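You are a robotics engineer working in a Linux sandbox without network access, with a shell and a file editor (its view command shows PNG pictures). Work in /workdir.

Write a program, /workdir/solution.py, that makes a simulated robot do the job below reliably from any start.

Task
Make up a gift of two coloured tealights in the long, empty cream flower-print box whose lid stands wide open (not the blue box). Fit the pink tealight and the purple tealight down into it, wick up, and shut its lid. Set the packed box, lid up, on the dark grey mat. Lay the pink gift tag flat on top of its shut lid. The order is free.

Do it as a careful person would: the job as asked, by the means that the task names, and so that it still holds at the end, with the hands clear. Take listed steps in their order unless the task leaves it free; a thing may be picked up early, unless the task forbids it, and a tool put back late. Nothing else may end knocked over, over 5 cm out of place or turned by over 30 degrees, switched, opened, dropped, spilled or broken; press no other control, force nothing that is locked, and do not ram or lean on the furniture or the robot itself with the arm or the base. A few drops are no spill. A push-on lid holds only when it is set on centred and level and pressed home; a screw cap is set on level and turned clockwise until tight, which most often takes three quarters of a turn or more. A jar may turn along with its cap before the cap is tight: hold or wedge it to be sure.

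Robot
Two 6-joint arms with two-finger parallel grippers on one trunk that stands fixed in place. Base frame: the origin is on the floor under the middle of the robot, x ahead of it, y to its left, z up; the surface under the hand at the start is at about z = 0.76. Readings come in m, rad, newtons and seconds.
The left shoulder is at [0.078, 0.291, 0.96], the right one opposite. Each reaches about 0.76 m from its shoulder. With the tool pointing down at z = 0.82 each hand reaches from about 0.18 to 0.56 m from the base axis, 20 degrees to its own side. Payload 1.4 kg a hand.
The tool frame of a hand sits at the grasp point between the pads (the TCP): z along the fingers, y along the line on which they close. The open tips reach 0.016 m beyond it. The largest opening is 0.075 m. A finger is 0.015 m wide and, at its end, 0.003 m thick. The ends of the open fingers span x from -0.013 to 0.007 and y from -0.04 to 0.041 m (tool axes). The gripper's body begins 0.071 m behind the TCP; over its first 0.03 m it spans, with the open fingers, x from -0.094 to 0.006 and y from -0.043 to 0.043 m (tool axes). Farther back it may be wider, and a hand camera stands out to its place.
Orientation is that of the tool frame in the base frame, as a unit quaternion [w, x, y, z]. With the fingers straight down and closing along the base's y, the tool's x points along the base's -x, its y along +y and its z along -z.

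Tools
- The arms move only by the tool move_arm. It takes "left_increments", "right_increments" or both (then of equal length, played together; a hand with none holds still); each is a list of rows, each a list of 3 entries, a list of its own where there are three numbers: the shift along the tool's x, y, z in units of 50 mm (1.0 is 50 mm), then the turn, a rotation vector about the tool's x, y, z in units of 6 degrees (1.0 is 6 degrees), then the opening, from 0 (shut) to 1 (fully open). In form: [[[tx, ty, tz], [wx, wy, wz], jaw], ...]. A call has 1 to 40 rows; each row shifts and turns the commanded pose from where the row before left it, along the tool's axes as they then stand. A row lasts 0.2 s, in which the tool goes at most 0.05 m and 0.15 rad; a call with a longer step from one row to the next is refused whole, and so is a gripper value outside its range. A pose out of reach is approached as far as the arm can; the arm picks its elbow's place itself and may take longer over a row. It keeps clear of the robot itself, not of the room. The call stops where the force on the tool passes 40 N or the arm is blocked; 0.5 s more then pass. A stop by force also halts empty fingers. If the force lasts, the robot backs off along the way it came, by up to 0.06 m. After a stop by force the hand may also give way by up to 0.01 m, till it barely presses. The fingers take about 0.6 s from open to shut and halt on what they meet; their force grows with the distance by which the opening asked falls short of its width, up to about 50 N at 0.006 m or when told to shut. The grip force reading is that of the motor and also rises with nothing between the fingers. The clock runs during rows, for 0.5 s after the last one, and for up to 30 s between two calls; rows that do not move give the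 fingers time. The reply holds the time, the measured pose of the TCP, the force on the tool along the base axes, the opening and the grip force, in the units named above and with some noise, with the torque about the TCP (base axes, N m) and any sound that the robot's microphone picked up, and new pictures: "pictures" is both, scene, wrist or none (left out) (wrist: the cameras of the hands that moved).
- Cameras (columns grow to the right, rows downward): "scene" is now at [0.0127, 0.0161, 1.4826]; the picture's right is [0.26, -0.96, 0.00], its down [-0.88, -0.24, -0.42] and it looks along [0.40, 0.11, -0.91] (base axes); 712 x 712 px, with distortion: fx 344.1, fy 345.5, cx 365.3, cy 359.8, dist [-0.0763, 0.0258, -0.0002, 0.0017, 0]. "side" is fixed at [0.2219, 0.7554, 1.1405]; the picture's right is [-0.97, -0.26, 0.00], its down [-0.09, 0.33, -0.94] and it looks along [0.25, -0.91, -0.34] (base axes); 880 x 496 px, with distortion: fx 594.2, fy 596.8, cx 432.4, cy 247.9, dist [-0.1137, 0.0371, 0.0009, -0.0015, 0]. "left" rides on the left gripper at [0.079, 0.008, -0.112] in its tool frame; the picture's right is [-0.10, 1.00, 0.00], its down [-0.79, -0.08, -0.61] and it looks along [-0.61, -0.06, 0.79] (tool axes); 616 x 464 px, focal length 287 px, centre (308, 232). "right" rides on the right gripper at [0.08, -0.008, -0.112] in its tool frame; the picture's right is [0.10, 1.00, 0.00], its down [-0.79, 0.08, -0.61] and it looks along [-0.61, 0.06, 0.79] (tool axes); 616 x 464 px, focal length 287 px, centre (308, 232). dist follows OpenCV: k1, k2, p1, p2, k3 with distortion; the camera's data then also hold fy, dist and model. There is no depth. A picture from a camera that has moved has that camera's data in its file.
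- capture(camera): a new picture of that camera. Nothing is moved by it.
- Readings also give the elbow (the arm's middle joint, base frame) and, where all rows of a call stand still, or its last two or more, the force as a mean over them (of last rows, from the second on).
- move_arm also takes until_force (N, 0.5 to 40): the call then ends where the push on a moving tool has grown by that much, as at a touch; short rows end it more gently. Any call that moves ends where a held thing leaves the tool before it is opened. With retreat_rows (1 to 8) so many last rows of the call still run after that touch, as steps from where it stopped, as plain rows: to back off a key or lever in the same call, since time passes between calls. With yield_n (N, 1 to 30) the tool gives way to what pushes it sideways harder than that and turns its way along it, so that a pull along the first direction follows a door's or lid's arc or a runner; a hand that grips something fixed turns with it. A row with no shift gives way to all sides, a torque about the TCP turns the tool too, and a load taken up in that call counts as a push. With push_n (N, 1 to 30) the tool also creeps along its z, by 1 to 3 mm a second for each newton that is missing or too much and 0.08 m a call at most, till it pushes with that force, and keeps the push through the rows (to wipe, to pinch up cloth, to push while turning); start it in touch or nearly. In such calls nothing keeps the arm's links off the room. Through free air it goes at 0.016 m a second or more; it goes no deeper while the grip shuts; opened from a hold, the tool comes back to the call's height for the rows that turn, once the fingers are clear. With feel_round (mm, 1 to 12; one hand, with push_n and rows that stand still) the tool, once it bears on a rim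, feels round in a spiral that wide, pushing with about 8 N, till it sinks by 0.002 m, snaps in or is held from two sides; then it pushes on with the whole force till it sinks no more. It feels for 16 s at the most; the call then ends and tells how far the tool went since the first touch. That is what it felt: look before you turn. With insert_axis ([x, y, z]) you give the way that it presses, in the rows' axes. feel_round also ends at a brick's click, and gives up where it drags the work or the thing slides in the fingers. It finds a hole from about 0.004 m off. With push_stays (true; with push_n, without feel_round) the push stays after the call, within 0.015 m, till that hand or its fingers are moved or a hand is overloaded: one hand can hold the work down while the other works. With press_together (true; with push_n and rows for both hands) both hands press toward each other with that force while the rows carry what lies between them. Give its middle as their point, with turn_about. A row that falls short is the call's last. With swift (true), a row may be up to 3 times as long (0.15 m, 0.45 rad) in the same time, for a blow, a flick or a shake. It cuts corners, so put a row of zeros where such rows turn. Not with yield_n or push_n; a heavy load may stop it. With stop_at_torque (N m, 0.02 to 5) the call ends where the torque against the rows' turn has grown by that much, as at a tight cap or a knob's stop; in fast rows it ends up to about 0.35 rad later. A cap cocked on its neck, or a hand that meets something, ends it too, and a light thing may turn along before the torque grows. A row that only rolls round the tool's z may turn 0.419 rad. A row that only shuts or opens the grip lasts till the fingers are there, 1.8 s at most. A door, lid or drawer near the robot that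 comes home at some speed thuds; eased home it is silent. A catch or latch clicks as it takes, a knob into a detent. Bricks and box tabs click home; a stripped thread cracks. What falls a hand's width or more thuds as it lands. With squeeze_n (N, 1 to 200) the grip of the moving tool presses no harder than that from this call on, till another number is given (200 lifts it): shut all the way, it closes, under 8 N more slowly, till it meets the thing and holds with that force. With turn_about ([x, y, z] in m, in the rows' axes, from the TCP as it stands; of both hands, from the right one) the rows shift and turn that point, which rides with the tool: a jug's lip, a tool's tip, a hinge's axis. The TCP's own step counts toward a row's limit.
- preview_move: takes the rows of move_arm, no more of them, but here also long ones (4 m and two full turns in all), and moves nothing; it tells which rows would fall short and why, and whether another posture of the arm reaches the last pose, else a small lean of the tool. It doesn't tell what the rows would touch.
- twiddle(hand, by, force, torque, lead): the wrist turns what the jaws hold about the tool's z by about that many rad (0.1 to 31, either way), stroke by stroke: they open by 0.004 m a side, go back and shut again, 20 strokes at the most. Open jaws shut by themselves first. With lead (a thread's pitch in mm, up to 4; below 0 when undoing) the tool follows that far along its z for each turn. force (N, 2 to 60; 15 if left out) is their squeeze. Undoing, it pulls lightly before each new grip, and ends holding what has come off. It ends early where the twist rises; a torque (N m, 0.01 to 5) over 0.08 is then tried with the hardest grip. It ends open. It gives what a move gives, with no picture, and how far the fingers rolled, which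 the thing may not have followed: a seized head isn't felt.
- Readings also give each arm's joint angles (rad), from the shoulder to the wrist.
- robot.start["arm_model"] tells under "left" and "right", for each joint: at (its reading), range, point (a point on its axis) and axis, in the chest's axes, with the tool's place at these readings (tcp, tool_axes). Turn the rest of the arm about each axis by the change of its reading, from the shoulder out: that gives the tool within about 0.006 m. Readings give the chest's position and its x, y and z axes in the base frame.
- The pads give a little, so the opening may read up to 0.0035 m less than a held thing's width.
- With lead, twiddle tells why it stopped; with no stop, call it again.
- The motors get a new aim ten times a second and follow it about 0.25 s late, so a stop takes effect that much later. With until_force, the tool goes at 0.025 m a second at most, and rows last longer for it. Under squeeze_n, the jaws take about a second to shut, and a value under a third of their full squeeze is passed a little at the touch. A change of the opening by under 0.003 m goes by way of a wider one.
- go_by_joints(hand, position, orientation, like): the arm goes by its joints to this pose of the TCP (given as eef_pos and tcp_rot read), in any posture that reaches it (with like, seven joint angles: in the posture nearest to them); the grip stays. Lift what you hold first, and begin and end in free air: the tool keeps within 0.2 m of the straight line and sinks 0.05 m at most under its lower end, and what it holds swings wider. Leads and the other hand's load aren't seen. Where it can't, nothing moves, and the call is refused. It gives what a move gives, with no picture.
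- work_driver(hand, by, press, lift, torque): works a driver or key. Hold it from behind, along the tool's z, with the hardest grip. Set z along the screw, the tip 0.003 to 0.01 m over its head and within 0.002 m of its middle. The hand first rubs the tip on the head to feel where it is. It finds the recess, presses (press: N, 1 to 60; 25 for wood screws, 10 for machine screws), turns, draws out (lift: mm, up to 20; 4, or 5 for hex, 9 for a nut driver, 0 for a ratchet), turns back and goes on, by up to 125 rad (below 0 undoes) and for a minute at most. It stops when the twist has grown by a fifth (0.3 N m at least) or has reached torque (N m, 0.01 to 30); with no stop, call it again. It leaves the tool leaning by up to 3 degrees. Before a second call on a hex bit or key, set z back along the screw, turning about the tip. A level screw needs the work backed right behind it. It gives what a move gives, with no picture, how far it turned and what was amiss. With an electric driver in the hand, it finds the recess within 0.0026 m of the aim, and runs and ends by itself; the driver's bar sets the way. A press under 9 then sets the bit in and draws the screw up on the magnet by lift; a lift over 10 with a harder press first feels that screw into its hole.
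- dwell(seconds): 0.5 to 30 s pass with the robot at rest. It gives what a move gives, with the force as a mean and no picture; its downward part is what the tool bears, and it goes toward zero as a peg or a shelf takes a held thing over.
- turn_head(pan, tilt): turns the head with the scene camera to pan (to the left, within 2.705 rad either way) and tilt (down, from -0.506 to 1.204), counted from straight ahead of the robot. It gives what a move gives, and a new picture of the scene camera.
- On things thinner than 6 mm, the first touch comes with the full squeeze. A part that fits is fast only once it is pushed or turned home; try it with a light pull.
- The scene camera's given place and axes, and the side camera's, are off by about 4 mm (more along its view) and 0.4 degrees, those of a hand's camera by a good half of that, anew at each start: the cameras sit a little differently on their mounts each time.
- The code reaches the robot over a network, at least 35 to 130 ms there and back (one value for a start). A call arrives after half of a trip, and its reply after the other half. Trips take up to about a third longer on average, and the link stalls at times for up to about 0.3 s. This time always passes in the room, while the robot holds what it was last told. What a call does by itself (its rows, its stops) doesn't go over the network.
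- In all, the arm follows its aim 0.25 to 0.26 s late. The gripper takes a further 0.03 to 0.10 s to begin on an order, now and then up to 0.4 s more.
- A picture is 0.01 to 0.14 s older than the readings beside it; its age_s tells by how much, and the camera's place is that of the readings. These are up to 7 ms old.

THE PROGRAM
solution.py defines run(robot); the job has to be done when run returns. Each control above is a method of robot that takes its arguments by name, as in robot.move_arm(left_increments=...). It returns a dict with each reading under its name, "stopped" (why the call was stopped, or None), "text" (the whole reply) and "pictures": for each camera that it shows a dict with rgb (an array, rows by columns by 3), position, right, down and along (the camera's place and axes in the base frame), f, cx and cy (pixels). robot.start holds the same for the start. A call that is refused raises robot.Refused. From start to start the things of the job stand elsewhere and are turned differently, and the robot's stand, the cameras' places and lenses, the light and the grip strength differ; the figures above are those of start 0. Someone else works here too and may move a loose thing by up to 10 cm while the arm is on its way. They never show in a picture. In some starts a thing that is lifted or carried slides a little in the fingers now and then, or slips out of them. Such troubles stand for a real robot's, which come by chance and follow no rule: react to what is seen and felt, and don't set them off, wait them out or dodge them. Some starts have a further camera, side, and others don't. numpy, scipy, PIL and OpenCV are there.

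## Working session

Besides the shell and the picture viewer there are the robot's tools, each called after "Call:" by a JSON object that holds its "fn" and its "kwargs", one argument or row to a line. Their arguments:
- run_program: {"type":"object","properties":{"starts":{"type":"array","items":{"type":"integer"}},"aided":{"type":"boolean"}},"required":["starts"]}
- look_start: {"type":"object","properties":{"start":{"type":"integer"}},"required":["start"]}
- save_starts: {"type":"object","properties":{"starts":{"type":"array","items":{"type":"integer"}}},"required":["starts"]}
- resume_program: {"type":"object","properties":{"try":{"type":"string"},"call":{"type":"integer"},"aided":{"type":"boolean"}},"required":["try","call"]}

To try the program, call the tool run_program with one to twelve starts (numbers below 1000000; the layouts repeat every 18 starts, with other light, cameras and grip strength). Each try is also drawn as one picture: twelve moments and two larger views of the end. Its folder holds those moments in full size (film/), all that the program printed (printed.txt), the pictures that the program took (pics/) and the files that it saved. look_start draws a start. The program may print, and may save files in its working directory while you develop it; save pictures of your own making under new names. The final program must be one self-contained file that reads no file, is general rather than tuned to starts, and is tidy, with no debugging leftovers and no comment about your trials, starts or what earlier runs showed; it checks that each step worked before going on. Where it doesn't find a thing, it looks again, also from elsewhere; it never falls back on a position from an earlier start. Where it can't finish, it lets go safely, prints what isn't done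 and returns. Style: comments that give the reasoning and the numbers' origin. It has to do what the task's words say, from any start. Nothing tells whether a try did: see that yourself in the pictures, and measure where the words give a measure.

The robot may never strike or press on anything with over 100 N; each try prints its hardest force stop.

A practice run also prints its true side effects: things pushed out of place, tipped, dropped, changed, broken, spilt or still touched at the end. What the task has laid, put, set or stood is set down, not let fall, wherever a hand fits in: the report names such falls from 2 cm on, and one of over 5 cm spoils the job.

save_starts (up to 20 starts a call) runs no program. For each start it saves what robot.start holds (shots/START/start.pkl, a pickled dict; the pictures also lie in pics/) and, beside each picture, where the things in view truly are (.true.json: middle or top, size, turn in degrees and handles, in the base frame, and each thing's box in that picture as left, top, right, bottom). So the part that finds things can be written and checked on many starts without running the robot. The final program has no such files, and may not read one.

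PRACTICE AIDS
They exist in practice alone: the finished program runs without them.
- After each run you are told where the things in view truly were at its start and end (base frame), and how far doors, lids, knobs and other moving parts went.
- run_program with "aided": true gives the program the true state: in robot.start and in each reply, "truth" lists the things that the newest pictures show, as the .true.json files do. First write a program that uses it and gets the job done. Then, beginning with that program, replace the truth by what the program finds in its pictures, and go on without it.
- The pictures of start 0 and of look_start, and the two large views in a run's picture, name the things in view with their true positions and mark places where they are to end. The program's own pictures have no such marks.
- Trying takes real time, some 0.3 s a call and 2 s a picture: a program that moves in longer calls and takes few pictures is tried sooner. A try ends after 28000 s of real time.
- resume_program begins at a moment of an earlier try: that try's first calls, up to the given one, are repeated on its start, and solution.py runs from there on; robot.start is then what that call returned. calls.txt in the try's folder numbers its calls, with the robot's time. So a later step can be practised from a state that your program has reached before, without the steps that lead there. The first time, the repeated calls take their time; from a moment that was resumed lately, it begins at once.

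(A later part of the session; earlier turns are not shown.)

```bash
cd /workdir && sed -n '1,47p;334,471p' runs/025_start3/out.txt | cut -c1-200
```

```text
== survey [] call 0 t=0
   1 line l to [152.3 553.7 976. ] err [ 0.1  0.6 -0. ] rot [ 0.2  0.3 -0.4] f [1.1, 0.8, 0.9] w 0.075
   2 line r to [ 152.3 -553.7  976. ] err [-1.4  0.6 -1.7] rot [0.4 0.3 0.2] f [2.2, -1.8, -0.1] w 0.0748
      search mat 0.83@0.235,0.100 0.60@-0.128,-0.003 0.58@-0.102,-0.005
      fit 3 scene mat 1.00/94 s0 d [-2.1  1.7 -0. ] at [233.7 102.1 760. ] tilt 0.0 yaw 107.6 
      search box 0.84@0.485,0.052 0.63@0.485,0.062 0.61@0.410,0.040
      fit 3 scene box 0.98/172 s0 d [-0.9 -0.3  0. ] at [484.1  52.2 762.5] tilt 0.3 yaw -81.0 lid 120 truth-est [0.9 2.8 2.5] tilt 0
      search tag 1.00@0.295,-0.233 0.74@0.667,-0.035 0.74@0.645,-0.058
      fit 3 scene tag 1.00/44 s0 d [ 0.6  2.1 -0.1] at [ 295.6 -230.4  762.4] tilt 0.3 yaw 65.6 truth-est [ 2.4  2.4 -2.4] tilt 0
      search pink 0.99@0.490,-0.068 0.56@0.575,-0.613 0.54@0.792,-0.450
      fit 3 scene pink 1.00/32 s0 d [-0.3  0.2  0. ] at [489.7 -67.3 762.5] tilt 0.8 truth-est [1.3 3.3 2.5] tilt 0
      search purple 1.00@0.515,0.273 0.62@0.820,-0.448 0.59@0.815,-0.400
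      fit 3 scene purple 1.00/32 s0 d [-1.  -1.1 -0. ] at [514.  271.4 762.5] tilt 0.9 truth-est [ 5.   5.6 -2.5] tilt 0
== calibrate ['left'] call 3 t=12
   4 line l to [124.9 102.  928.4] err [ 0.7 -0.6  0.4] rot [-0.2  0.3  0.4] f [1.2, 0.1, 0.7] w 0.075
      fit 5 left box 0.96/122 s1 d [-0.2  0.1 -0.3] at [482.9  52.1 762.2] tilt 0.6 yaw -81.1 lid 120 truth-est [2.1 2.9 2.8] tilt 0
      fit 5 left tag 1.00/11 s1 d [-0.6  0.4 -0.1] at [ 294.1 -230.   762.3] tilt 0.9 yaw 65.5 truth-est [ 3.9  2.  -2.3] tilt 0
   7 line l to [187.5 102.  884. ] err [1.3 1.4 0.7] rot [ 0.2 -0.4 -0.1] f [-2.1, -3.0, -1.2] w 0.075
      fit 8 left mat 0.71/106 s1 d [ 0.3 -0.8  0. ] at [232.2 102.1 760. ] tilt 0.0 yaw 107.8 truth-est [ 2.8  2.9 -0. ] tilt 0
   9 line l to [254.4  65.1 955.6] err [ 1.1 -1.2  0.7] rot [-0.3 -0.1 -0. ] f [-2.2, 1.5, -1.2] w 0.075
      fit 10 left mat 0.90/112 s3 d [-1.   0.3  0. ] at [231.2 102.3 760. ] tilt 0.0 yaw 108.0 truth-est [ 3.8  2.7 -0. ] tilt 0
      fit 10 left box 0.80/90 s2 d [-0.3  0.1  0.1] at [482.7  52.6 761.3] tilt 1.2 yaw -81.6 lid 121 truth-est [2.3 2.4 3.7] tilt 0
      fit 10 left fingers 1.00/72 s8
      fit 10 left fingers 0.35/72 s5 BAD
      fit 10 left fingers 1.00/72 s5
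      fit 10 left fingers 1.00/72 s8
== calibrate ['right'] call 10 t=41
   11 line l to [152.3 553.7 976. ] err [-1.5  0.6  0.7] rot [-0.1  0.6  0.1] f [0.8, 1.9, -0.1] w 0.075
   12 line r to [121.4 101.7 928.4] err [ 1.4  1.3 -1.2] rot [ 0.3 -0.  -0. ] f [-0.1, 0.5, 0.9] w 0.0748
      fit 13 right box 0.85/93 s2 d [0.7 0.7 0.2] at [481.6  52.8 761.5] tilt 1.5 yaw -81.6 lid 121 truth-est [3.4 2.2 3.5] tilt 0
      fit 13 right tag 1.00/12 s18 d [ 3.4  2.  -0.4] at [ 296.7 -227.8  762.4] tilt 1.7 yaw 65.5 truth-est [ 1.3 -0.2 -2.4] tilt 0
   15 line r to [183.9 101.7 884. ] err [ 0.3 -1.3 -1.7] rot [-0.5 -0.4  0. ] f [0.3, 4.1, 0.5] w 0.0748
      fit 16 right mat 0.38/105 s43 d [ 1.3 -4.   0.2] at [234.4  98.9 760.2] tilt 0.0 yaw 108.5 truth-est [ 0.6  6.1 -0.2] tilt 0 BAD
   17 line r to [201.8  53.8 879.9] err [ 1.6 -0.8 -0.3] rot [-0.3  0.  -0.1] f [1.8, 1.7, -0.1] w 0.0748
      fit 18 right mat 0.98/82 s54 d [-0.6  0.8  0.1] at [232.5 103.7 760.1] tilt 0.2 yaw 108.2 truth-est [ 2.5  1.3 -0.1] tilt 0 BAD
      fit 18 right box 0.83/103 s8 d [-2.3 -2.8  0.4] at [480.9  50.7 762.2] tilt 1.7 yaw -81.6 lid 120 truth-est [4.1 4.3 2.8] tilt 0
      fit 18 right fingers 0.99/72 s3
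      fit 18 right fingers 0.53/72 s2 BAD
      fit 18 right fingers 1.00/72 s2
      fit 18 right fingers 1.00/72 s2
== survey [] call 18 t=75
   19 line r to [ 152.3 -553.7  976. ] err [-0.1  0.7 -2.4] rot [ 0.4  0.4 -0. ] f [-1.4, 3.7, -1.2] w 0.0748
      fit 20 scene mat 1.00/90 s0 d [-0.   0.1 -0. ] at [231.8 100.8 760. ] tilt 0.0 yaw 108.1 
      fit 20 scene box 0.96/188 s0 d [-0.1  0.2  0.1] at [480.7  51.1 762.3] tilt 1.6 yaw -81.5 lid 120 truth-est [4.3 3.9 2.7] tilt 0
      fit 20 scene tag 1.00/44 s0 d [ 0.1 -0.3 -0.2] at [ 294.9 -229.6  763.2] tilt 1.9 yaw 65.4 truth-est [ 3.1  1.6 -3.2] tilt 0
      fit 20 scene pink 1.00/32 s0 d [-0.1 -0.1  0. ] at [487.7 -66.6 762.5] tilt 1.2 truth-est [3.3 2.6 2.5] tilt 0
      fit 20 scene purple 1.00/32 s0 d [ 0.1 -0.  -0. ] at [510.5 270.6 762.4] tilt 1.6 truth-est [ 8.5  6.4 -2.4] tilt 0
== survey [] call 150 t=456
   151 line l to [152.3 553.7 976. ] err [-0.4 -0.2 -1.4] rot [-0.   0.2 -0.1] f [0.1, -1.5, -2.5] w 0.075
      fit 152 scene mat 0.50/54 s7 d [0.1 0.3 0. ] at [223.6  97.4 758.9] tilt 0.2 yaw 107.7  BAD
      search mat 0.57@0.228,0.102 0.38@0.198,0.052 0.37@0.123,0.226
      fit 152 scene mat 0.98/60 s0 d [-0.4  0.7  0. ] at [227.2 102.1 760. ] tilt 0.0 yaw 108.0 
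      fit 152 scene mat 0.02/43 s0 d [-1.   0.5 -0. ] at [196.7  52.5 760. ] tilt 0.0 yaw 152.1  BAD
      fit 152 scene box 0.90/87 s0 d [-0.1  0.9  0. ] at [243.9 106.8 768.9] tilt 0.0 yaw 149.1 lid 0 truth-est [14.1 -0.8  0.1] tilt 0
      fit 152 scene tag 1.00/44 s0 d [-0.  0.  0.] at [ 292.2 -233.2  760.4] tilt 1.0 yaw 66.1 truth-est [ 5.8  5.2 -0.4] tilt 0
== lay_tag [] call 152 t=463
== take right tag lean 0 at [-0.  0. 16.] call 152
   153 line r to [ 292.  -233.2  836.4] err [ 0.8  1.2 -1.1] rot [ 0.4  0.1 -0.4] f [-1.7, -0.4, 1.7] w 0.0663
      fit 154 right tag 1.00/44 s6 d [-0.8  0.3  0.6] at [ 291.5 -232.9  761. ] tilt 1.0 yaw 65.9 truth-est [ 6.5  4.9 -1. ] tilt 0
   155 line r to [ 291.2 -232.8  799. ] err [-0.1 -0.3 -0.8] rot [ 0.  -0.3  0.1] f [3.5, 0.5, 0.3] w 0.0663
      fit 156 right tag 1.00/41 s1 d [-0.1  0.1  0.1] at [ 291.4 -232.8  761.1] tilt 0.9 yaw 65.9 truth-est [ 6.6  4.8 -1.1] tilt 0
   157 line r to [ 291.1 -232.8  799.1] err [ 1.  -0.4  0.9] rot [-0.   0.2 -0.2] f [2.7, 1.2, -2.6] w 0.0663
   158 line r to [ 291.1 -232.8  773.1] err [-0.7 -0.2  6.5] rot [-0.   0.1 -0.2] f [0.0, -0.9, 9.7] w 0.0661
   159 grip (0,) -> 0.0493 moved [-2.1  0.2 -0.4] f [-1.5, 0.2, 11.2]
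   160 line r to [ 291.1 -232.8  811.1] err [-0.5 -0.6  0.2] rot [-0.2  0.2  0.1] f [0.0, 1.3, -1.4] w 0.0492
      fit 161 right tag 1.00/17 s2 d [-0.8 -0.5 -0.2] at [ 290.6 -232.8  792.9] tilt 1.2 yaw 65.6 truth-est [ 6.4  5.8 -1.9] tilt 1
== put right tag call 161
   163 line r to [243.3 106.5 842.3] err [ 0.7  1.8 -0.7] rot [ 0.1 -0.1 -0.1] f [2.2, 3.4, 0.5] w 0.0492
      fit 164 right tag 1.00/19 s4 d [-0.7 -0.7  2.4] at [243.9 107.9 825.5] tilt 1.5 yaw -30.4 truth-est [ 8.1  3.1 -4.5] tilt 1
      fit 164 right mat 0.93/59 s1 d [ 0.  -0.   0.1] at [227.3 101.9 760.1] tilt 0.0 yaw 107.8 truth-est [ 7.7  3.1 -0.1] tilt 0
      fit 164 right box 0.58/31 s0 d [-0.1 -0.   0.1] at [243.7 106.8 769.1] tilt 0.0 yaw 149.1 lid 0 truth-est [14.3 -0.8 -0.1] tilt 0 BAD
      fit 164 right box 0.65/31 s0 d [ 0.6 -0.8  0. ] at [244.4 106.  769. ] tilt 0.0 yaw 148.9 lid 0 truth-est [13.6 -0.   0. ] tilt 0 BAD
PRINT Looking afresh: the box is not where it was
   165 grip (0,) -> 0.0492 moved [-0.1  0.  -0.1] f [1.0, -0.4, 0.4]
   !! 166 None stopped in row 8 (right hand): the held thing left the tool; the commanded pose is now the measured one
   TEXT 166 stopped in row 8 (right hand): the held thing left the tool; the commanded pose is now the measured one
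PRINT Looking afresh: the right arm stopped: stopped in row 8 (right hand): the held thing left the tool; the commanded pose is now the measured one
   167 grip (0,) -> 0.0147 moved [-0.2  1.8  1.5] f [1.5, 0.8, 1.6]
   168 grip (0.0267,) -> 0.0264 moved [ 1.1 -0.2 -0.3] f [0.0, -1.7, 0.0]
== survey [] call 168 t=502
   169 line r to [ 152.3 -553.7  976. ] err [ 0.8  2.4 -1.8] rot [0.6 0.1 0. ] f [0.7, -1.0, 0.3] w 0.0264
      fit 170 scene mat 0.91/57 s0 d [-0.  0.  0.] at [227.2 102.  760.1] tilt 0.0 yaw 107.8 
      fit 170 scene box 0.67/39 s0 d [-0.3  0.2  0. ] at [243.6 107.  769. ] tilt 0.0 yaw 149.2 lid 0 truth-est [14.4 -1.   0. ] tilt 0
      search box 0.43@0.281,0.110 0.43@0.301,0.075 0.43@0.253,0.113
      fit 170 scene box 0.13/76 s0 d [ 2.5 -3.7 -0. ] at [286.2 107.1 762.5] tilt 0.0 yaw 124.2 lid 0 truth-est [-28.2  -1.1   6.5] tilt 0 BAD
      fit 170 scene box 0.22/79 s1 d [ 3.1 -7.9 -0.1] at [306.5  68.1 762.4] tilt 0.2 yaw 136.7 lid 0 truth-est [-48.5  37.9   6.6] tilt 0 BAD
      fit 170 scene box 0.20/49 s0 d [-5.6  2.8 -0. ] at [247.3 115.7 769. ] tilt 0.0 yaw 163.7 lid 0 truth-est [10.7 -9.7  0. ] tilt 0 BAD
      fit 170 scene tag 0.36/44 s0 d [-4.1 -3.3 -0. ] at [239.2 105.  789.9] tilt 0.0 yaw -32.9 truth-est [ 19.8 -20.   -0.9] tilt 0 BAD
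      search tag 0.98@0.249,0.084 0.65@0.267,0.072 0.60@0.230,0.093
      fit 170 scene tag 0.95/44 s1 d [ 0.  -2.8  0.3] at [249.3  81.5 790.2] tilt 0.8 yaw 158.1 truth-est [ 9.7  3.5 -1.2] tilt 0
== lay_tag [] call 170 t=510
== plan_stop ['tag'] call 170 t=510
PRINT Looking afresh: no hand can bring the tag to its place
== survey [] call 170 t=510
      fit 171 scene mat 1.00/55 s0 d [ 5.7  0.3 -0. ] at [233.  102.2 760. ] tilt 0.0 yaw 107.7 
      fit 171 scene box 0.83/63 s0 d [-0.5  2.9  0.1] at [243.1 109.9 769.1] tilt 0.3 yaw 149.0 lid 0 truth-est [14.9 -3.9 -0.1] tilt 0
      search box 0.44@0.311,0.080 0.42@0.257,0.113 0.42@0.286,0.109
      fit 171 scene box 0.17/83 s0 d [-7.6 -0.4 -0.1] at [306.1  80.3 762.4] tilt 0.1 yaw 135.4 lid 0 truth-est [-48.1  25.7   6.6] tilt 0 BAD
      fit 171 scene box 0.36/69 s0 d [ 3.2  1.4 -0.1] at [260.3 114.4 768.9] tilt 0.2 yaw 162.3 lid 0 truth-est [-2.3 -8.4  0.1] tilt 0 BAD
      fit 171 scene box 0.22/86 s0 d [ 2.9 -1.1  0. ] at [290.9 108.4 762.5] tilt 0.0 yaw 127.6 lid 0 truth-est [-32.9  -2.4   6.5] tilt 0 BAD
      fit 171 scene tag 0.95/44 s1 d [ 4.5 -0.6  0.2] at [253.8  81.  790.2] tilt 0.5 yaw 158.0 truth-est [ 5.2  4.  -1.2] tilt 0
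== calibrate ['left'] call 171 t=511
   173 line l to [186.3 101.6 884. ] err [ 2.2 -0.4 -0.3] rot [-0.6  0.   0.1] f [1.5, -3.3, 1.0] w 0.075
      fit 174 left mat 0.69/71 s1 d [0.1 0.7 0. ] at [232.  102.3 760. ] tilt 0.0 yaw 107.7 truth-est [ 3.   2.7 -0. ] tilt 0
      fit 174 left box 0.85/47 s6 d [ 3.7 -0.4 -2.3] at [245.9 110.2 766.8] tilt 1.8 yaw 149.6 lid 0 truth-est [12.1 -4.2  2.2] tilt 0
      fit 174 left tag 0.92/36 s6 d [ 1.1  0.2 -1.3] at [256.1  81.7 789. ] tilt 0.2 yaw 157.8 truth-est [2.9 3.3 0. ] tilt 0
   176 line l to [123.7 101.6 928.4] err [ 0.  -0.3 -0.3] rot [-0.2  0.2 -0.3] f [0.5, -0.1, -1.7] w 0.075
      fit 177 left box 0.71/17 s7 d [-0.5  0.5 -0.1] at [245.6 109.9 767.4] tilt 1.7 yaw 149.4 lid 0 truth-est [12.4 -3.9  1.6] tilt 0
      fit 177 left tag 0.87/15 s47 d [-0.2  0.2  3.1] at [255.4  82.4 792.2] tilt 2.4 yaw 157.9 truth-est [ 3.6  2.6 -3.2] tilt 0 BAD
   178 line l to [253.2  64.7 955.6] err [-0.2  0.7  0.1] rot [ 0.1 -0.3 -0.1] f [-4.1, 3.8, -0.6] w 0.075
      fit 179 left mat 0.97/71 s5 d [-2.3  1.   0. ] at [230.6 103.4 760.2] tilt 0.0 yaw 107.7 truth-est [ 4.4  1.6 -0.2] tilt 0
      fit 179 left box 0.84/63 s2 d [-0.5 -0.7  0.2] at [242.9 110.2 767.5] tilt 1.6 yaw 149.4 lid 0 truth-est [15.1 -4.2  1.5] tilt 0
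      fit 179 left tag 0.91/44 s3 d [-0.  -0.4  0.6] at [253.7  81.8 789.4] tilt 0.1 yaw 157.8 truth-est [ 5.3  3.2 -0.4] tilt 0
      fit 179 left fingers 0.47/72 s3 BAD
      fit 179 left fingers 1.00/72 s1
      fit 179 left fingers 1.00/72 s4
      fit 179 left fingers 1.00/72 s1
== calibrate ['right'] call 179 t=544
   180 line l to [152.3 553.7 976. ] err [-3.7 -0.8 -0.3] rot [-0.1  0.3  0.1] f [1.9, 3.5, 0.4] w 0.075
   181 line r to [122.8 101.9 928.6] err [-0.8  0.1 -2.7] rot [-0.  -0.   0.1] f [1.0, -5.6, 0.0] w 0.0747
      fit 182 right box 0.82/11 s12 d [0.7 1.3 0.1] at [243.8 111.  767.5] tilt 1.2 yaw 149.4 lid 0 truth-est [14.2 -5.   1.5] tilt 0
      fit 182 right tag 0.89/19 s36 d [-3.7 -0.1  1.7] at [251.1  82.8 791.1] tilt 2.1 yaw 157.7 truth-est [ 7.9  2.2 -2.1] tilt 0 BAD
   184 line r to [188.4 101.9 955.7] err [-0.5 -0.  -1.4] rot [-0.2 -0.3  0. ] f [-0.4, -3.8, -0.8] w 0.0747
      fit 185 right mat 0.72/71 s11 d [-0.9  0.8 -0. ] at [230.9 104.  760.1] tilt 0.0 yaw 107.5 truth-est [ 4.1  1.  -0.1] tilt 0
      fit 185 right box 0.78/58 s3 d [0.2 0.1 0.3] at [243.1 111.8 767.7] tilt 1.0 yaw 149.2 lid 0 truth-est [14.9 -5.8  1.3] tilt 0
      fit 185 right tag 0.93/42 s1 d [ 0.3 -0.1  0. ] at [254.3  83.6 789.6] tilt 0.2 yaw 157.8 truth-est [ 4.7  1.4 -0.6] tilt 0
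   186 line r to [203.3  53.9 880. ] err [-0.5 -2.2 -1.5] rot [-0.3  0.3 -0.2] f [0.9, 3.2, 0.0] w 0.0747
      fit 187 right mat 0.89/37 s7 d [ 0.8 -0.6  0. ] at [232.  103.4 760.1] tilt 0.0 yaw 107.6 truth-est [ 3.   1.6 -0.1] tilt 0
      fit 187 right box 0.44/43 s3 d [ 0.9 -0.2  0.7] at [244.9 110.9 768.2] tilt 0.4 yaw 149.3 lid 0 truth-est [13.1 -4.9  0.8] tilt 0 BAD
      fit 187 right tag 0.84/44 s3 d [-0.2  0.1 -1.1] at [254.7  83.1 788.5] tilt 1.0 yaw 157.8 truth-est [4.3 1.9 0.5] tilt 0
      fit 187 right fingers 0.99/72 s6
      fit 187 right fingers 0.08/72 s9 BAD
      fit 187 right fingers 1.00/72 s7
      fit 187 right fingers 1.00/72 s7
== survey [] call 187 t=578
   188 line r to [ 152.3 -553.7  976. ] err [-0.5  1.2 -2.4] rot [ 0.5  0.2 -0. ] f [-1.7, 5.1, -2.7] w 0.0747
      fit 189 scene mat 1.00/57 s0 d [ 0.1  0.1 -0. ] at [231.  104.  760.2] tilt 0.1 yaw 107.6 
      fit 189 scene box 0.79/63 s0 d [-0.  -0.1  0.1] at [242.9 111.7 767.1] tilt 1.1 yaw 149.2 lid 0 truth-est [15.1 -5.7  1.9] tilt 0
      search box 0.43@0.310,0.082 0.42@0.285,0.110 0.42@0.258,0.116
      fit 189 scene box 0.16/79 s0 d [  1.  -10.   -0.1] at [313.2  72.3 762.4] tilt 0.1 yaw 140.1 lid 0 truth-est [-55.2  33.7   6.6] tilt 0 BAD
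      fit 189 scene box 0.15/84 s0 d [ 2.9 -1.9  0. ] at [289.5 109.1 762.5] tilt 0.0 yaw 127.1 lid 0 truth-est [-31.5  -3.1   6.5] tilt 0 BAD
      fit 189 scene box 0.32/68 s0 d [ 1.7  0.3 -0.1] at [259.  116.2 768.9] tilt 0.2 yaw 162.2 lid 0 truth-est [ -1.  -10.2   0.1] tilt 0 BAD
      fit 189 scene tag 0.95/44 s1 d [-0.1 -0.  -0. ] at [254.   83.4 788.3] tilt 1.1 yaw 157.7 truth-est [5.  1.6 0.7] tilt 0
== lay_tag [] call 189 t=587
== take left tag lean 0 at [-0.  0. 16.] call 189
   190 line l to [253.9  83.1 864.3] err [ 0.6 -2.2 -0.7] rot [-0.1  0.2  0.5] f [0.5, 0.0, 2.0] w 0.0659
      fit 191 left mat 1.00/63 s0 d [ 0.2  0.2 -0. ] at [231.1 104.  760.2] tilt 0.0 yaw 107.6 truth-est [ 3.9  1.  -0.2] tilt 0
      fit 191 left box 0.85/41 s1 d [0.1 0.  0.3] at [243.2 111.9 767.4] tilt 1.7 yaw 149.2 lid 0 truth-est [14.8 -5.9  1.6] tilt 0
      fit 191 left tag 0.95/44 s4 d [-0.5 -0.2  0.4] at [253.7  83.3 788.8] tilt 0.9 yaw 157.7 truth-est [5.3 1.7 0.2] tilt 0
   192 line l to [253.7  83.  826.8] err [-0.7  1.6  0.6] rot [0.1 0.3 0.2] f [0.0, 0.1, 2.0] w 0.0659
      fit 193 left mat 1.00/57 s2 d [ 0.   0.4 -0. ] at [230.5 104.  760.2] tilt 0.0 yaw 107.6 truth-est [ 4.5  1.  -0.2] tilt 0
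      fit 193 left box 0.92/37 s0 d [-0.  -0.   0.1] at [242.6 112.  767.5] tilt 1.8 yaw 149.2 lid 0 truth-est [15.4 -6.   1.5] tilt 0
      fit 193 left tag 0.95/43 s3 d [-0.3 -0.2  0.2] at [253.5  83.4 789.1] tilt 0.9 yaw 157.6 truth-est [ 5.5  1.6 -0.1] tilt 0
   194 line l to [253.4  83.2 827.1] err [-1.   0.5 -0.8] rot [ 0.2  0.  -0.6] f [-2.7, 2.5, 1.1] w 0.0659
   195 line l to [253.4  83.2 801.1] err [ 1.8 -1.2  4.2] rot [ 0.  -0.1 -0. ] f [-0.3, -0.4, 2.5] w 0.0659
   196 grip (0,) -> 0.0493 moved [ 0.9  3.2 -0.3] f [1.4, -1.2, 4.5]
   197 line l to [253.4  83.2 839.1] err [1.6 0.5 1.1] rot [ 0.3 -0.3  0.3] f [0.3, 0.2, -2.4] w 0.0493
      fit 198 left tag 1.00/22 s1 d [-0.1 -0.4  0.5] at [253.5  84.2 824.8] tilt 1.0 yaw -21.9 truth-est [ 6.5  1.8 -1.8] tilt 0
      fit 198 left mat 1.00/57 s1 d [ 0.2 -0.1  0. ] at [230.3 103.7 760.1] tilt 0.0 yaw 107.5 truth-est [ 4.7  1.3 -0.1] tilt 0
      fit 198 left box 0.17/29 s158 d [-2.   3.3  0. ] at [240.4 115.  767.4] tilt 2.5 yaw 148.8 lid 0 truth-est [ 15.6 -13.    1.6] tilt 0 BAD
== put left tag call 198
   199 line l to [243.8 109.  837.7] err [-0.8 -1.5  0.3] rot [-0.4  0.5  0.2] f [3.0, -2.3, 0.0] w 0.0493
      fit 200 left tag 0.90/21 s1 d [-0.1  0.3  1.1] at [241.2 108.8 823.6] tilt 2.1 yaw -31.0 truth-est [ 4.8  0.2 -2.6] tilt 0
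      fit 200 left mat 0.98/57 s0 d [ 0.1  0.3 -0. ] at [230.4 103.9 760.1] tilt 0.0 yaw 107.5 truth-est [ 4.6  1.1 -0.1] tilt 0
      fit 200 left box 0.82/17 s163 d [-2.4  0.9  1.1] at [240.1 112.8 768.5] tilt 2.9 yaw 148.7 lid 0 truth-est [ 15.9 -10.8   0.5] tilt 0 BAD
      fit 200 left box 0.82/17 s0 d [-1.3 -2.3  0. ] at [241.2 109.7 767.4] tilt 0.0 yaw 149.9 lid 0 truth-est [14.8 -7.7  1.6] tilt 0
   201 line l to [242.5 108.8 811.8] err [ 0.6 -0.5 -0.2] rot [-0.  -0.1 -0. ] f [0.7, -1.1, 1.0] w 0.0493
      fit 202 left tag 0.95/21 s1 d [0.1 0.4 0.2] at [241.8 109.6 797.4] tilt 0.3 yaw -29.8 truth-est [ 4.2 -1.6 -3.4] tilt 2
      fit 202 left mat 1.00/55 s1 d [ 0.   0.1 -0. ] at [231.2 105.3 760.1] tilt 0.0 yaw 107.5 truth-est [ 3.8 -0.3 -0.1] tilt 0
      fit 202 left box 0.70/27 s0 d [ 0.3 -0.2  0. ] at [241.5 109.5 767.5] tilt 0.0 yaw 149.8 lid 0 truth-est [14.5 -7.5  1.5] tilt 0
   203 line l to [242.6 108.1 800.7] err [-0.1  0.5  3.9] rot [-0.1  0.1  0.2] f [1.1, 0.7, 5.8] w 0.0493
== release ['left'] call 203 t=613
   204 grip (0.062,) -> 0.0626 moved [-0.4 -0.2  0.7] f [0.4, -0.3, 1.1]
   205 line l to [242.1 108.5 855.3] err [0.3 0.2 0.3] rot [-0.2 -0.2 -0. ] f [-1.0, 0.8, -3.0] w 0.0626
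      fit 206 left mat 1.00/63 s0 d [-0. -0.  0.] at [231.  105.4 760.1] tilt 0.0 yaw 107.5 truth-est [ 4.  -0.4 -0.1] tilt 0
      fit 206 left box 0.59/39 s0 d [-0.1 -0.1 -0.1] at [241.4 109.4 767.4] tilt 0.1 yaw 149.2 lid 0 truth-est [14.6 -7.4  1.6] tilt 0 BAD
      fit 206 left tag 0.95/44 s7 d [ 0.6 -0.6  0.4] at [242.  109.4 787.9] tilt 0.1 yaw -30.4 truth-est [ 4.  -0.4  1.1] tilt 0
== survey [] call 206 t=617
   207 line l to [152.3 553.7 976. ] err [-1.2 -1.1  1.6] rot [-0.1  0.7 -0.2] f [0.9, 2.3, -1.3] w 0.0626
      fit 208 scene mat 1.00/62 s0 d [ 0.  0. -0.] at [230.5 106.1 760. ] tilt 0.1 yaw 107.5 
      fit 208 scene box 0.77/39 s0 d [-0.6  0.4 -0. ] at [240.9 109.9 767.5] tilt 0.0 yaw 149.5 lid 0 truth-est [15.1 -7.9  1.5] tilt 0
      search box 0.39@0.354,0.058 0.37@0.355,0.072 0.37@0.292,0.120
      fit 208 scene box 0.21/94 s0 d [-7.4  5.8 -0.1] at [348.9  64.7 762.4] tilt 0.1 yaw 179.0 lid 0 truth-est [-92.9  37.3   6.6] tilt 0 BAD
      fit 208 scene tag 1.00/44 s3 d [-0. -0.  0.] at [242.6 109.  788. ] tilt 0.1 yaw -30.4 truth-est [3.4 0.  1. ] tilt 0
PRINT The gift is made up.
```

```bash
cd /workdir && grep -l "left the tool" runs/*/out.txt runs/*/printed.txt 2>/dev/null; for f in runs/0[12]*/out.txt; do awk -v F=$f '/== take .* tag/{p=1;print F, $0} p&&/grip \(0,\)/{print prev; print; getline; print; getline; print; p=0} {prev=$0}' $f; done | cut -c1-170
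```

```text
runs/025_start1/out.txt
runs/025_start3/out.txt
runs/025_start1/printed.txt
runs/025_start3/printed.txt
runs/022_start0/out.txt == take right tag lean 0 at [-0.  0. 16.] call 104
   111 line r to [ 330.2 -181.   771.7] err [0.8 0.8 5.8] rot [-0.  -0.2 -0.1] f [-1.2, -2.7, 7.8] w 0.0659
   112 grip (0,) -> 0.0493 moved [ 0.2  2.6 -0.6] f [1.3, -0.1, 7.0]
   113 line r to [ 330.2 -181.   809.7] err [ 0.9 -0.4 -0.8] rot [-0.2  0.  -0.3] f [-1.5, 0.3, -1.9] w 0.0493
      fit 114 right tag 1.00/19 s1 d [-0.3 -0.3 -0.2] at [ 329.4 -181.9  791.6] tilt 1.1 yaw 5.7 truth-est [ 3.6  1.9 -1.6] tilt 1
runs/023_start4/out.txt == take right tag lean 0 at [-0.  0. 16.] call 98
   103 line r to [ 243.6 -106.9  772. ] err [0.3 0.2 5.4] rot [-0.2  0.2  0. ] f [-1.6, -2.8, 9.3] w 0.0654
   104 grip (0,) -> 0.0492 moved [ 2.1  3.4 -0.3] f [0.6, -1.7, 8.9]
   105 line r to [ 243.6 -106.9  810. ] err [ 1.  -0.  -0.6] rot [-0.1 -0.4  0.3] f [0.2, -1.4, -3.4] w 0.0492
      fit 106 right tag 1.00/19 s3 d [-0.5 -0.7 -0.2] at [ 244.2 -107.7  792.5] tilt 1.2 yaw -29.4 truth-est [ 1.8 -2.3 -1.5] tilt 1
runs/025_start0/out.txt == take right tag lean 0 at [18.  0. 16.] call 93
   100 line r to [ 347.5 -181.2  772.1] err [ 0.2 -0.7  5.4] rot [ 0.3 -0.1  0.2] f [1.0, 1.0, 6.0] w 0.0655
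   101 grip (0,) -> 0.0492 moved [ 0.3  1.2 -0.2] f [0.3, 0.0, 5.3]
   102 line r to [ 347.5 -181.2  810.1] err [ 0.9 -1.1 -1.3] rot [0.2 0.2 0. ] f [0.4, 1.2, -1.5] w 0.0492
      fit 103 right tag 1.00/28 s4 d [ 0.3 -0.9 -0.8] at [ 330.3 -185.2  790.8] tilt 1.0 yaw 5.5 truth-est [ 2.7  5.2 -0.8] tilt 0
runs/025_start1/out.txt == take right tag lean 0 at [-0.  0. 16.] call 111
   118 line r to [ 312.  -186.3  773.4] err [0.7 0.  5.1] rot [ 0.2 -0.5 -0.3] f [-3.1, -1.6, 6.8] w 0.0661
   119 grip (0,) -> 0.0493 moved [ 2.   2.6 -0.3] f [-2.5, -0.2, 4.6]
   120 line r to [ 312.  -186.3  811.4] err [1.6 0.5 0.7] rot [ 0.2 -0.4 -0.1] f [-0.1, 0.3, -1.5] w 0.0482
   !! 121 None stopped in row 1 (right hand): the held thing left the tool; the commanded pose is now the measured one
runs/025_start1/out.txt == take right tag lean 0 at [-0.  0. 16.] call 125
   131 line r to [ 314.3 -184.4  774.4] err [-0.5 -0.3  4.5] rot [-0.1 -0.2 -0. ] f [-3.1, -2.1, 5.5] w 0.0658
   132 grip (0,) -> 0.0497 moved [ 1.1  1.3 -0.1] f [-0.7, -0.1, 4.4]
   133 line r to [ 314.3 -184.4  812.4] err [0.4 0.1 1.1] rot [ 0.1 -0.1 -0.1] f [0.3, 1.6, -3.6] w 0.0497
      fit 134 right tag 1.00/18 s0 d [ 0.4 -0.2 -0.7] at [ 315.3 -184.4  796.3] tilt 0.1 yaw -28.8 truth-est [ 0.7  2.4 -2.3] tilt 0
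runs/025_start1/out.txt == take left tag lean 0 at [-0.  0. 16.] call 143
   150 line l to [320.7   1.  772.1] err [ 0.3 -1.1  4.9] rot [-0.1  0.  -0.3] f [-0.7, 1.5, 4.4] w 0.066
   151 grip (0,) -> 0.0495 moved [-1.   0.3 -0.2] f [0.4, 1.8, 3.6]
   152 line l to [320.7   1.  810.1] err [ 0.2 -0.5 -1.7] rot [0.1 0.2 0.2] f [0.0, 0.6, -2.3] w 0.0495
      fit 153 left tag 1.00/18 s0 d [-0.1 -0.3  0.5] at [321.9   0.7 792.2] tilt 0.1 yaw 31.0 truth-est [-0.9  1.3 -1.2] tilt 0
runs/025_start3/out.txt == take right tag lean 0 at [-0.  0. 16.] call 152
   158 line r to [ 291.1 -232.8  773.1] err [-0.7 -0.2  6.5] rot [-0.   0.1 -0.2] f [0.0, -0.9, 9.7] w 0.0661
   159 grip (0,) -> 0.0493 moved [-2.1  0.2 -0.4] f [-1.5, 0.2, 11.2]
   160 line r to [ 291.1 -232.8  811.1] err [-0.5 -0.6  0.2] rot [-0.2  0.2  0.1] f [0.0, 1.3, -1.4] w 0.0492
      fit 161 right tag 1.00/17 s2 d [-0.8 -0.5 -0.2] at [ 290.6 -232.8  792.9] tilt 1.2 yaw 65.6 truth-est [ 6.4  5.8 -1.9] tilt 1
runs/025_start3/out.txt == take left tag lean 0 at [-0.  0. 16.] call 189
   195 line l to [253.4  83.2 801.1] err [ 1.8 -1.2  4.2] rot [ 0.  -0.1 -0. ] f [-0.3, -0.4, 2.5] w 0.0659
   196 grip (0,) -> 0.0493 moved [ 0.9  3.2 -0.3] f [1.4, -1.2, 4.5]
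   197 line l to [253.4  83.2 839.1] err [1.6 0.5 1.1] rot [ 0.3 -0.3  0.3] f [0.3, 0.2, -2.4] w 0.0493
      fit 198 left tag 1.00/22 s1 d [-0.1 -0.4  0.5] at [253.5  84.2 824.8] tilt 1.0 yaw -21.9 truth-est [ 6.5  1.8 -1.8] tilt 0
runs/025_start8/out.txt == take left tag lean 0 at [18.  0. 16.] call 128
   135 line l to [324.3 -49.6 774.3] err [0.8 0.9 5.2] rot [-0.1 -0.3 -0.2] f [0.4, -1.4, 4.3] w 0.0663
   136 grip (0,) -> 0.049 moved [-0.1  1.6 -0.3] f [-3.8, 4.2, 3.8]
   137 line l to [324.3 -49.6 812.3] err [ 0.4  2.4 -3.1] rot [ 0.4 -0.1  0.1] f [1.4, -1.9, -1.8] w 0.049
      fit 138 left tag 0.97/29 s1 d [-1.9  0.6  0.3] at [305.6 -41.4 792.7] tilt 0.9 yaw -17.4 truth-est [-4.6 -1.6 -3.7] tilt 0
```

```bash
cd /workdir && grep -n "==\|PRINT\|TEXT\|!!" runs/025_start8/out.txt | cut -c1-220 | head -30; sed -n '60,68p' runs/025_start3/calls.txt | cut -c1-300; ls runs/025_start3 runs/025_start3/pics | head -30
```

```text
1:== survey [] call 0 t=0
14:== calibrate ['left'] call 3 t=11
28:== calibrate ['right'] call 10 t=42
33:   TEXT 14 right hand out of reach, approached as far as the arm can: row 10 (row 10: the arm would meet the robot's body; short by 0.003 m and 0.07 rad)
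34:PRINT Looking afresh: it found no way there; nothing moved
35:== survey [] call 14 t=61
42:== calibrate ['left'] call 16 t=71
56:== calibrate ['right'] call 23 t=100
73:== survey [] call 31 t=134
80:== set_box [] call 33 t=143
81:== take left box lean 15 at [-80.5  -1.7  22.5] call 33
95:== put left box call 43
102:== release ['left'] call 49 t=177
105:== survey [] call 51 t=180
112:== pack ['pink'] call 53 t=187
113:== take left pink lean 20 at [-4.  0. 22.] call 53
127:== put left pink call 63
137:== release ['left'] call 70 t=220
140:== inspect ['pink'] call 72 t=224
148:== survey [] call 75 t=234
158:== pack ['purple'] call 78 t=247
159:== take left purple lean 20 at [-4.  0. 22.] call 78
168:== put left purple call 86
177:== release ['left'] call 92 t=279
180:== inspect ['purple', 'pink'] call 94 t=283
190:== survey [] call 96 t=292
195:== shut_lid [] call 99 t=305
202:   !! 104 click None
203:   TEXT 104 heard: click
207:== survey [] call 106 t=323
60 202.7 s move_arm
61 203.4 s move_arm
62 206.3 s move_arm
63 207.1 s move_arm
64 212.4 s move_arm
65 221.0 s move_arm
66 221.8 s go_by_joints
67 230.2 s move_arm
68 231.3 s turn_head
runs/025_start3:
calls.txt
film
film.png
out.txt
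pics
printed.txt
solution.py
worlds.pkl

runs/025_start3/pics:
000_left.json
000_left.png
000_right.json
000_right.png
000_scene.json
000_scene.png
000_side.json
000_side.png
005_scene.json
005_scene.png
008_left.json
008_left.png
012_left.json
012_left.png
015_left.json
015_left.png
020_right.json
020_right.png
024_right.json
```

```bash
cd /workdir && sed -n '210,333p' runs/025_start3/out.txt | grep -v "search\|scene tag\|scene purple" | cut -c1-170
```

```text
== survey [] call 92 t=307
   93 line r to [ 152.3 -553.7  976. ] err [ 3.3  0.4 -3. ] rot [0.3 0.2 0.3] f [-0.6, 2.3, -1.0] w 0.075
      fit 94 scene mat 0.10/51 s0 d [ 0.5  0.1 -0. ] at [225.6  96.3 759.7] tilt 0.1 yaw 107.7  BAD
      fit 94 scene mat 0.32/53 s0 d [1.2 5.8 0. ] at [206.7  57.  760. ] tilt 0.0 yaw 150.4  BAD
      fit 94 scene mat 0.26/39 s0 d [2.4 4.9 0. ] at [182.4  71.1 760. ] tilt 0.0 yaw 150.4  BAD
      fit 94 scene box 0.97/143 s0 d [-0.  -0.1 -0. ] at [251.4 107.1 765.1] tilt 1.4 yaw 149.6 lid 114 truth-est [ 3.6 -3.1  3.9] tilt 0
      fit 94 scene pink 1.00/32 s0 d [0.  0.2 0.1] at [483.  -59.9 770.1] tilt 1.5 truth-est [ 8.  -4.1 -5.1] tilt 0
      fit 94 scene mat 0.08/51 s0 d [ 0.6  0.1 -0. ] at [225.5  96.3 759.7] tilt 0.1 yaw 107.7  BAD
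      fit 94 scene mat 0.34/53 s0 d [3.  4.9 0. ] at [208.3  56.  760. ] tilt 0.0 yaw 150.4  BAD
      fit 94 scene mat 0.26/39 s0 d [2.5 4.9 0. ] at [182.4  71.1 760. ] tilt 0.0 yaw 150.9  BAD
      fit 95 scene mat 0.58/52 s10 d [-8.6 -0.6 -0. ] at [216.4  95.6 759.7] tilt 0.1 yaw 107.6  BAD
      fit 95 scene mat 0.04/48 s0 d [ 0.7 -0.4  0. ] at [174.5  62.8 760. ] tilt 0.0 yaw 148.7  BAD
      fit 95 scene mat 0.44/64 s0 d [2.3 5.6 0. ] at [204.6  55.3 760. ] tilt 0.0 yaw 150.0  BAD
      fit 95 scene mat 0.41/44 s1 d [-0.5  2.6 -0. ] at [191.4  92.8 760. ] tilt 0.0 yaw 107.4  BAD
== pack ['pink'] call 95 t=318
== take right pink lean 20 at [-4.  0. 22.] call 95
   96 line r to [471.9 -65.5 851. ] err [1.6 0.1 3.8] rot [ 0.  -0.3 -0. ] f [0.6, 0.6, 2.4] w 0.0541
      fit 97 right pink 1.00/32 s19 d [ 3.  -3.3 -1.5] at [478.  -65.6 767.6] tilt 0.9 truth-est [13.   1.6 -2.6] tilt 0
   98 line r to [475.2 -68.7 811.6] err [ 0.2 -1.2  0.2] rot [ 0.2 -0.3  0.1] f [2.2, 2.0, 1.6] w 0.0541
      fit 99 right pink 1.00/32 s9 d [ 1.7 -0.6 -0.5] at [479.8 -66.1 767.1] tilt 0.8 truth-est [11.2  2.1 -2.1] tilt 0
   100 line r to [477.  -69.3 811.1] err [-0.9 -1.3 -1.7] rot [-0.3  0.4 -0. ] f [-5.2, -3.0, 0.3] w 0.0541
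   101 line r to [477.  -69.3 811.1] err [1.8 0.5 0.4] rot [ 0.1 -0.1  0. ] f [-1.3, 0.1, -1.0] w 0.0541
   102 line r to [477.  -69.3 789.1] err [1.3 0.2 1.4] rot [ 0.2 -0.3  0. ] f [-3.3, -1.1, 2.1] w 0.0541
   103 grip (0,) -> 0.0346 moved [-0.5 -0.1 -2. ] f [-0.9, -0.4, 1.9]
   104 line r to [477.  -69.3 823.1] err [-1.7 -1.3 -6. ] rot [-0.3  0.5  0.1] f [-1.2, 0.2, -2.7] w 0.0346
      fit 105 right pink 0.94/32 s1 d [-0.2 -0.1  1. ] at [477.1 -68.1 796.7] tilt 2.9 truth-est [10.9  2.1 -3.7] tilt 1
== put right pink call 105
   106 line r to [271.2  56.9 836. ] err [ 3.4 -1.4 -0.8] rot [-0.7 -0.4 -0.5] f [3.7, 2.2, -0.5] w 0.0346
      fit 107 right pink 1.00/32 s1 d [-0.3 -0.6  0.8] at [268.3  63.5 818.1] tilt 27.8 truth-est [ 12.7  -0.5 -16.1] tilt 27
      fit 107 right mat 0.42/60 s13 d [ 1.6 -1.  -0.1] at [221.1  93.5 759.7] tilt 0.2 yaw 107.7 truth-est [13.9 11.5  0.3] tilt 0 BAD
      fit 107 right box 0.87/100 s19 d [ 1.1 -0.1  0.6] at [246.2 103.4 767.3] tilt 2.0 yaw 149.5 lid 115 truth-est [8.8 0.6 1.7] tilt 0
   108 line r to [282.7  75.5 818.5] err [0.5 2.6 2.8] rot [ 0.4 -0.3  0.2] f [0.0, -0.2, 1.8] w 0.0346
      fit 109 right pink 1.00/32 s3 d [-0.7 -1.2  0.4] at [276.4  85.3 804.8] tilt 28.0 truth-est [ 13.6   1.7 -11.8] tilt 28
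      fit 109 right mat 0.36/47 s25 d [-0.4  1.8  0.1] at [220.4  96.8 759.8] tilt 0.1 yaw 107.8 truth-est [14.6  8.2  0.2] tilt 0 BAD
      fit 109 right box 0.85/109 s2 d [0.1 0.  0.1] at [246.2 103.4 767.3] tilt 2.2 yaw 149.5 lid 115 truth-est [8.8 0.6 1.7] tilt 0
   110 line r to [283.3  76.3 818. ] err [-1.2 -0.9 -2. ] rot [-0.2  0.3  0.2] f [2.9, 3.2, -0.9] w 0.0346
   111 line r to [283.3  76.3 818. ] err [-1.2 -0.6 -1.3] rot [-0.1  0.4 -0.1] f [2.2, 2.1, -1.9] w 0.0346
   112 line r to [283.3  76.3 796. ] err [-0.9  0.1  3.1] rot [ 0.3 -0.2 -0.2] f [-0.4, -0.7, 0.3] w 0.0346
== release ['right'] call 112 t=350
   113 grip (0.0465,) -> 0.047 moved [-0.1 -0.6 -1.3] f [-0.6, -0.4, 1.0]
   114 line r to [289.5  46.  837.4] err [-1.5  0.3  0.1] rot [ 0.2  0.2 -0. ] f [4.3, 5.5, -1.9] w 0.047
== inspect ['pink'] call 114 t=354
   115 line r to [246.  102.9 862.9] err [-0.9 -1.   3.8] rot [ 0.5 -0.1  0.3] f [-1.2, -4.8, -0.6] w 0.0748
      fit 116 right mat 0.33/40 s16 d [ 0.9  1.4 -0. ] at [221.8  96.3 759.7] tilt 0.1 yaw 107.8 truth-est [13.2  8.7  0.3] tilt 0 BAD
      fit 116 right box 0.87/166 s5 d [ 2.2  1.1 -0. ] at [248.5 104.5 767.3] tilt 0.1 yaw 148.2 lid 116 truth-est [9.5 1.5 1.7] tilt 0
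      fit 116 right pink 1.00/25 s0 d [0.8 0.  1.2] at [274.7  86.6 769.5] tilt 1.9 truth-est [10.3  4.4  0.5] tilt 0
   packed {'pink': (array([-31.9,   1.4,   2.2]), 2.0)}
== survey [] call 116 t=357
   117 line r to [ 152.3 -553.7  976. ] err [ 1.3  2.  -1.4] rot [ 0.2 -0.1  0.2] f [3.1, -3.8, 1.0] w 0.0748
      fit 118 scene mat 0.66/44 s22 d [ 1.9  1.8 -0.1] at [220.7  95.8 759.7] tilt 0.2 yaw 107.7 
      fit 118 scene mat 0.24/46 s0 d [-1.5  6.1 -0. ] at [197.8  58.1 760. ] tilt 0.0 yaw 148.1  BAD
      fit 118 scene mat 0.33/42 s0 d [1.7 6.5 0. ] at [183.   67.4 760. ] tilt 0.0 yaw 148.4  BAD
      fit 118 scene box 0.92/143 s1 d [-0.3 -0.   0. ] at [249.2 104.9 767.4] tilt 0.1 yaw 148.3 lid 117 truth-est [8.8 1.1 1.6] tilt 0
== pack ['purple'] call 118 t=366
== take left purple lean 15 at [-3.1  0.  22.5] call 118
   119 line l to [505.6 273.8 844.7] err [ 0.5 -1.9  0.1] rot [ 0.  -0.1  0.1] f [-5.6, 0.2, 0.7] w 0.0537
      fit 120 left purple 1.00/32 s8 d [-2.2 -1.2  2.8] at [507.4 272.7 765.2] tilt 0.7 truth-est [11.6  4.3 -5.2] tilt 0
   121 line l to [504.2 272.4 809.6] err [-4.9  0.1 -1.1] rot [-0.1  0.7  0.1] f [-2.6, 0.3, 1.3] w 0.0537
      fit 122 left purple 1.00/32 s3 d [-0.6 -0.1  0.5] at [506.8 272.6 765.7] tilt 1.2 truth-est [12.2  4.4 -5.7] tilt 0
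   123 line l to [504.  272.2 810.1] err [ 1.5 -0.1  0.1] rot [-0.2 -0.2  0.1] f [-8.8, 1.1, 0.3] w 0.0537
   124 line l to [504.  272.2 788.1] err [ 0.4 -0.   0.8] rot [-0.1  0.   0.1] f [0.5, 0.0, 1.1] w 0.0537
   125 grip (0,) -> 0.0351 moved [-1.7  0.6 -2.5] f [-3.8, 0.3, 0.9]
   126 line l to [504.  272.2 822.1] err [ 0.1  0.8 -3.3] rot [0.2 0.6 0.2] f [6.6, -0.3, -3.4] w 0.0351
      fit 127 left purple 1.00/32 s1 d [-0.1  0.3 -0.2] at [508.  273.2 797.6] tilt 3.8 truth-est [12.   3.8 -6.6] tilt 0
== put left purple call 127
   129 line l to [220.3 104.4 840.4] err [-1.2  3.3 -0.4] rot [ 0.8 -0.4 -0.3] f [6.4, -3.3, -2.2] w 0.0349
      fit 130 left purple 0.97/32 s7 d [-0.2 -1.6 -1.4] at [208.2 107.  819.9] tilt 28.2 truth-est [ 14.8   2.  -16.9] tilt 27
      fit 130 left mat 0.57/37 s1 d [ 0.3 -0.  -0. ] at [221.4  96.2 759.5] tilt 0.2 yaw 107.7 truth-est [13.6  8.8  0.5] tilt 0 BAD
      fit 130 left tag 1.00/33 s5 d [-0.1  0.1  0.3] at [ 290.6 -232.8  759.8] tilt 1.1 yaw 66.1 truth-est [7.4 4.8 0.2] tilt 0
      fit 130 left box 0.55/168 s4 d [-0.1 -0.3  0.3] at [249.3 104.6 767.8] tilt 0.2 yaw 148.5 lid 118 truth-est [8.7 1.4 1.2] tilt 0 BAD
      fit 130 left box 0.56/168 s3 d [-3.  -1.4  0.4] at [246.5 103.5 767.8] tilt 0.1 yaw 148.8 lid 121 truth-est [11.5  2.5  1.2] tilt 0 BAD
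      fit 130 left box 0.36/121 s1 d [-2.  -0.2 -0. ] at [247.5 104.7 767.4] tilt 0.0 yaw 149.6 lid 76 truth-est [10.5  1.3  1.6] tilt 0 BAD
      fit 130 left box 0.33/123 s1 d [-1.6 -0.4 -0. ] at [247.9 104.5 767.4] tilt 0.0 yaw 149.8 lid 88 truth-est [10.1  1.5  1.6] tilt 0 BAD
      fit 130 left box 0.49/164 s9 d [-1.1 -5.   0.9] at [248.4  99.9 768.4] tilt 0.1 yaw 148.8 lid 107 truth-est [9.6 6.1 0.6] tilt 0 BAD
      fit 130 left box 0.88/161 s9 d [-3.6 -3.6  0.8] at [245.9 101.3 768.3] tilt 0.1 yaw 148.7 lid 126 truth-est [12.1  4.7  0.7] tilt 0
      fit 130 left box 0.78/93 s21 d [-0.7 -4.2  1.3] at [248.7 100.7 768.7] tilt 0.2 yaw 148.5 lid 133 truth-est [9.3 5.3 0.3] tilt 0
   131 line l to [227.  118.6 824.8] err [-1.7 -2.1  0.6] rot [-0.5  0.3  0.3] f [-0.2, 0.2, 1.8] w 0.0349
      fit 132 left purple 1.00/32 s1 d [-0.2 -0.3 -0.2] at [214.3 115.5 805.2] tilt 27.2 truth-est [ 10.7   2.5 -14.2] tilt 27
      fit 132 left mat 0.83/35 s26 d [ 1.1  0.3 -0.2] at [222.8  96.8 759. ] tilt 0.3 yaw 108.0 truth-est [12.2  8.2  1. ] tilt 0 BAD
      fit 132 left tag 1.00/28 s5 d [ 0.1 -0.1  0. ] at [ 291.4 -232.6  759.4] tilt 1.0 yaw 65.9 truth-est [6.6 4.6 0.6] tilt 0
      fit 132 left box 0.95/150 s3 d [0.1 0.2 0.1] at [245.7 101.8 768.4] tilt 0.1 yaw 148.7 lid 125 truth-est [12.3  4.2  0.6] tilt 0
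   133 line l to [227.3 119.2 825. ] err [ 1.7 -0.8 -0.4] rot [-0.2 -0.2 -0.4] f [-3.0, 1.0, 0.8] w 0.0349
   134 line l to [227.3 119.2 825. ] err [-1.1  1.1 -1. ] rot [0.4 0.1 0.1] f [-0.6, 0.3, 0.6] w 0.0349
   135 line l to [227.3 119.2 803. ] err [0.7 0.7 0.7] rot [-0.1 -0.4  0.2] f [-2.6, 1.3, 1.4] w 0.0349
== release ['left'] call 135 t=405
   136 grip (0.0465,) -> 0.047 moved [-1.1  0.3 -1.9] f [-1.7, 2.2, 1.4]
   137 line l to [253.7 119.4 844.2] err [ 0.2 -1.4 -0.4] rot [-0.1  0.   0.1] f [-0.7, 0.4, -2.4] w 0.047
== inspect ['purple', 'pink'] call 137 t=409
   139 line l to [152.3 553.7 976. ] err [0.1 0.5 1.6] rot [-0.  -0.3  0.1] f [0.3, 0.1, -2.3] w 0.047
   140 line r to [245.5 101.3 864. ] err [ 1.7 -2.6  2.2] rot [-0.1 -0.1 -0.2] f [-1.3, -3.9, -0.3] w 0.0748
      fit 141 right mat 0.27/41 s5 d [0.1 0.4 0. ] at [221.9  96.8 759.1] tilt 0.2 yaw 107.7 truth-est [13.1  8.2  0.9] tilt 0 BAD
      fit 141 right box 0.89/165 s8 d [ 3.2  1.6 -0.2] at [248.9 103.4 768.2] tilt 0.0 yaw 148.6 lid 119 truth-est [8.1 2.6 0.8] tilt 0
      fit 141 right purple 0.96/25 s2 d [ 2.6 -0.9  0.8] at [218.5 120.5 770. ] tilt 4.5 truth-est [ 7.5  3.5 -0. ] tilt 0
      fit 141 right pink 0.96/26 s1 d [ 2.4 -1.6  0.3] at [275.4  86.8 769.5] tilt 1.4 truth-est [8.6 4.2 0.5] tilt 0
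   packed {'purple': (array([34.6,  1.2,  1.9]), 4.5), 'pink': (array([-31.8,   0.6,   1.4]), 1.4)}
== survey [] call 141 t=428
   142 line r to [ 152.3 -553.7  976. ] err [-0.9 -1.  -1.7] rot [-0.1  0.3  0.2] f [1.2, -2.2, 1.2] w 0.0748
      fit 143 scene mat 0.64/44 s13 d [ 0.4  0.8 -0. ] at [221.1  96.9 759.2] tilt 0.2 yaw 107.7  BAD
      fit 143 scene mat 0.20/46 s0 d [1.5 5.7 0. ] at [200.9  56.7 760. ] tilt 0.0 yaw 150.3  BAD
      fit 143 scene box 0.93/143 s1 d [-0.5  0.1  0. ] at [248.3 104.1 768.2] tilt 0.0 yaw 148.6 lid 118 truth-est [8.7 1.9 0.8] tilt 0
== shut_lid [] call 143 t=437
   144 line l to [258.6 123.6 864.6] err [-1.5 -0.1  1.5] rot [-0.2  0.1  0. ] f [2.0, -1.1, 0.3] w 0.075
      fit 145 left mat 0.76/62 s24 d [0.6 0.1 0. ] at [221.8  97.  759.2] tilt 0.2 yaw 107.7 truth-est [13.2  8.   0.8] tilt 0
      fit 145 left box 0.68/96 s10 d [-0.3 -0.6  0.6] at [247.9 103.3 768.8] tilt 0.1 yaw 149.1 lid 118 truth-est [9.1 2.7 0.2] tilt 0
   146 line l to [258.2 122.7 865.2] err [-0.1  0.9 -0.5] rot [ 0.1 -0.   0. ] f [-3.0, 2.0, -1.6] w 0.075
   147 line l to [258.1 122.8 819.2] err [ 1.7  1.3 -0.5] rot [ 0.5 -0.   0.1] f [-0.5, 0.5, 2.2] w 0.075
   !! 148 click None
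   TEXT 148 heard: click
   148 line l to [223.7  65.3 802.2] err [0.8 0.7 5.1] rot [ 0.2 -0.1 -0.2] f [0.2, -0.6, 6.1] w 0.075
   149 line l to [223.8  65.3 862.2] err [ 1.6 -0.2 -0.2] rot [0.3 0.  0.2] f [3.3, -2.9, -1.8] w 0.075
      fit 150 left box 0.91/64 s2 d [-3.9  2.7  0.1] at [244.  105.9 768.9] tilt 0.1 yaw 149.0 lid 0 truth-est [14.   0.1  0.1] tilt 0
```

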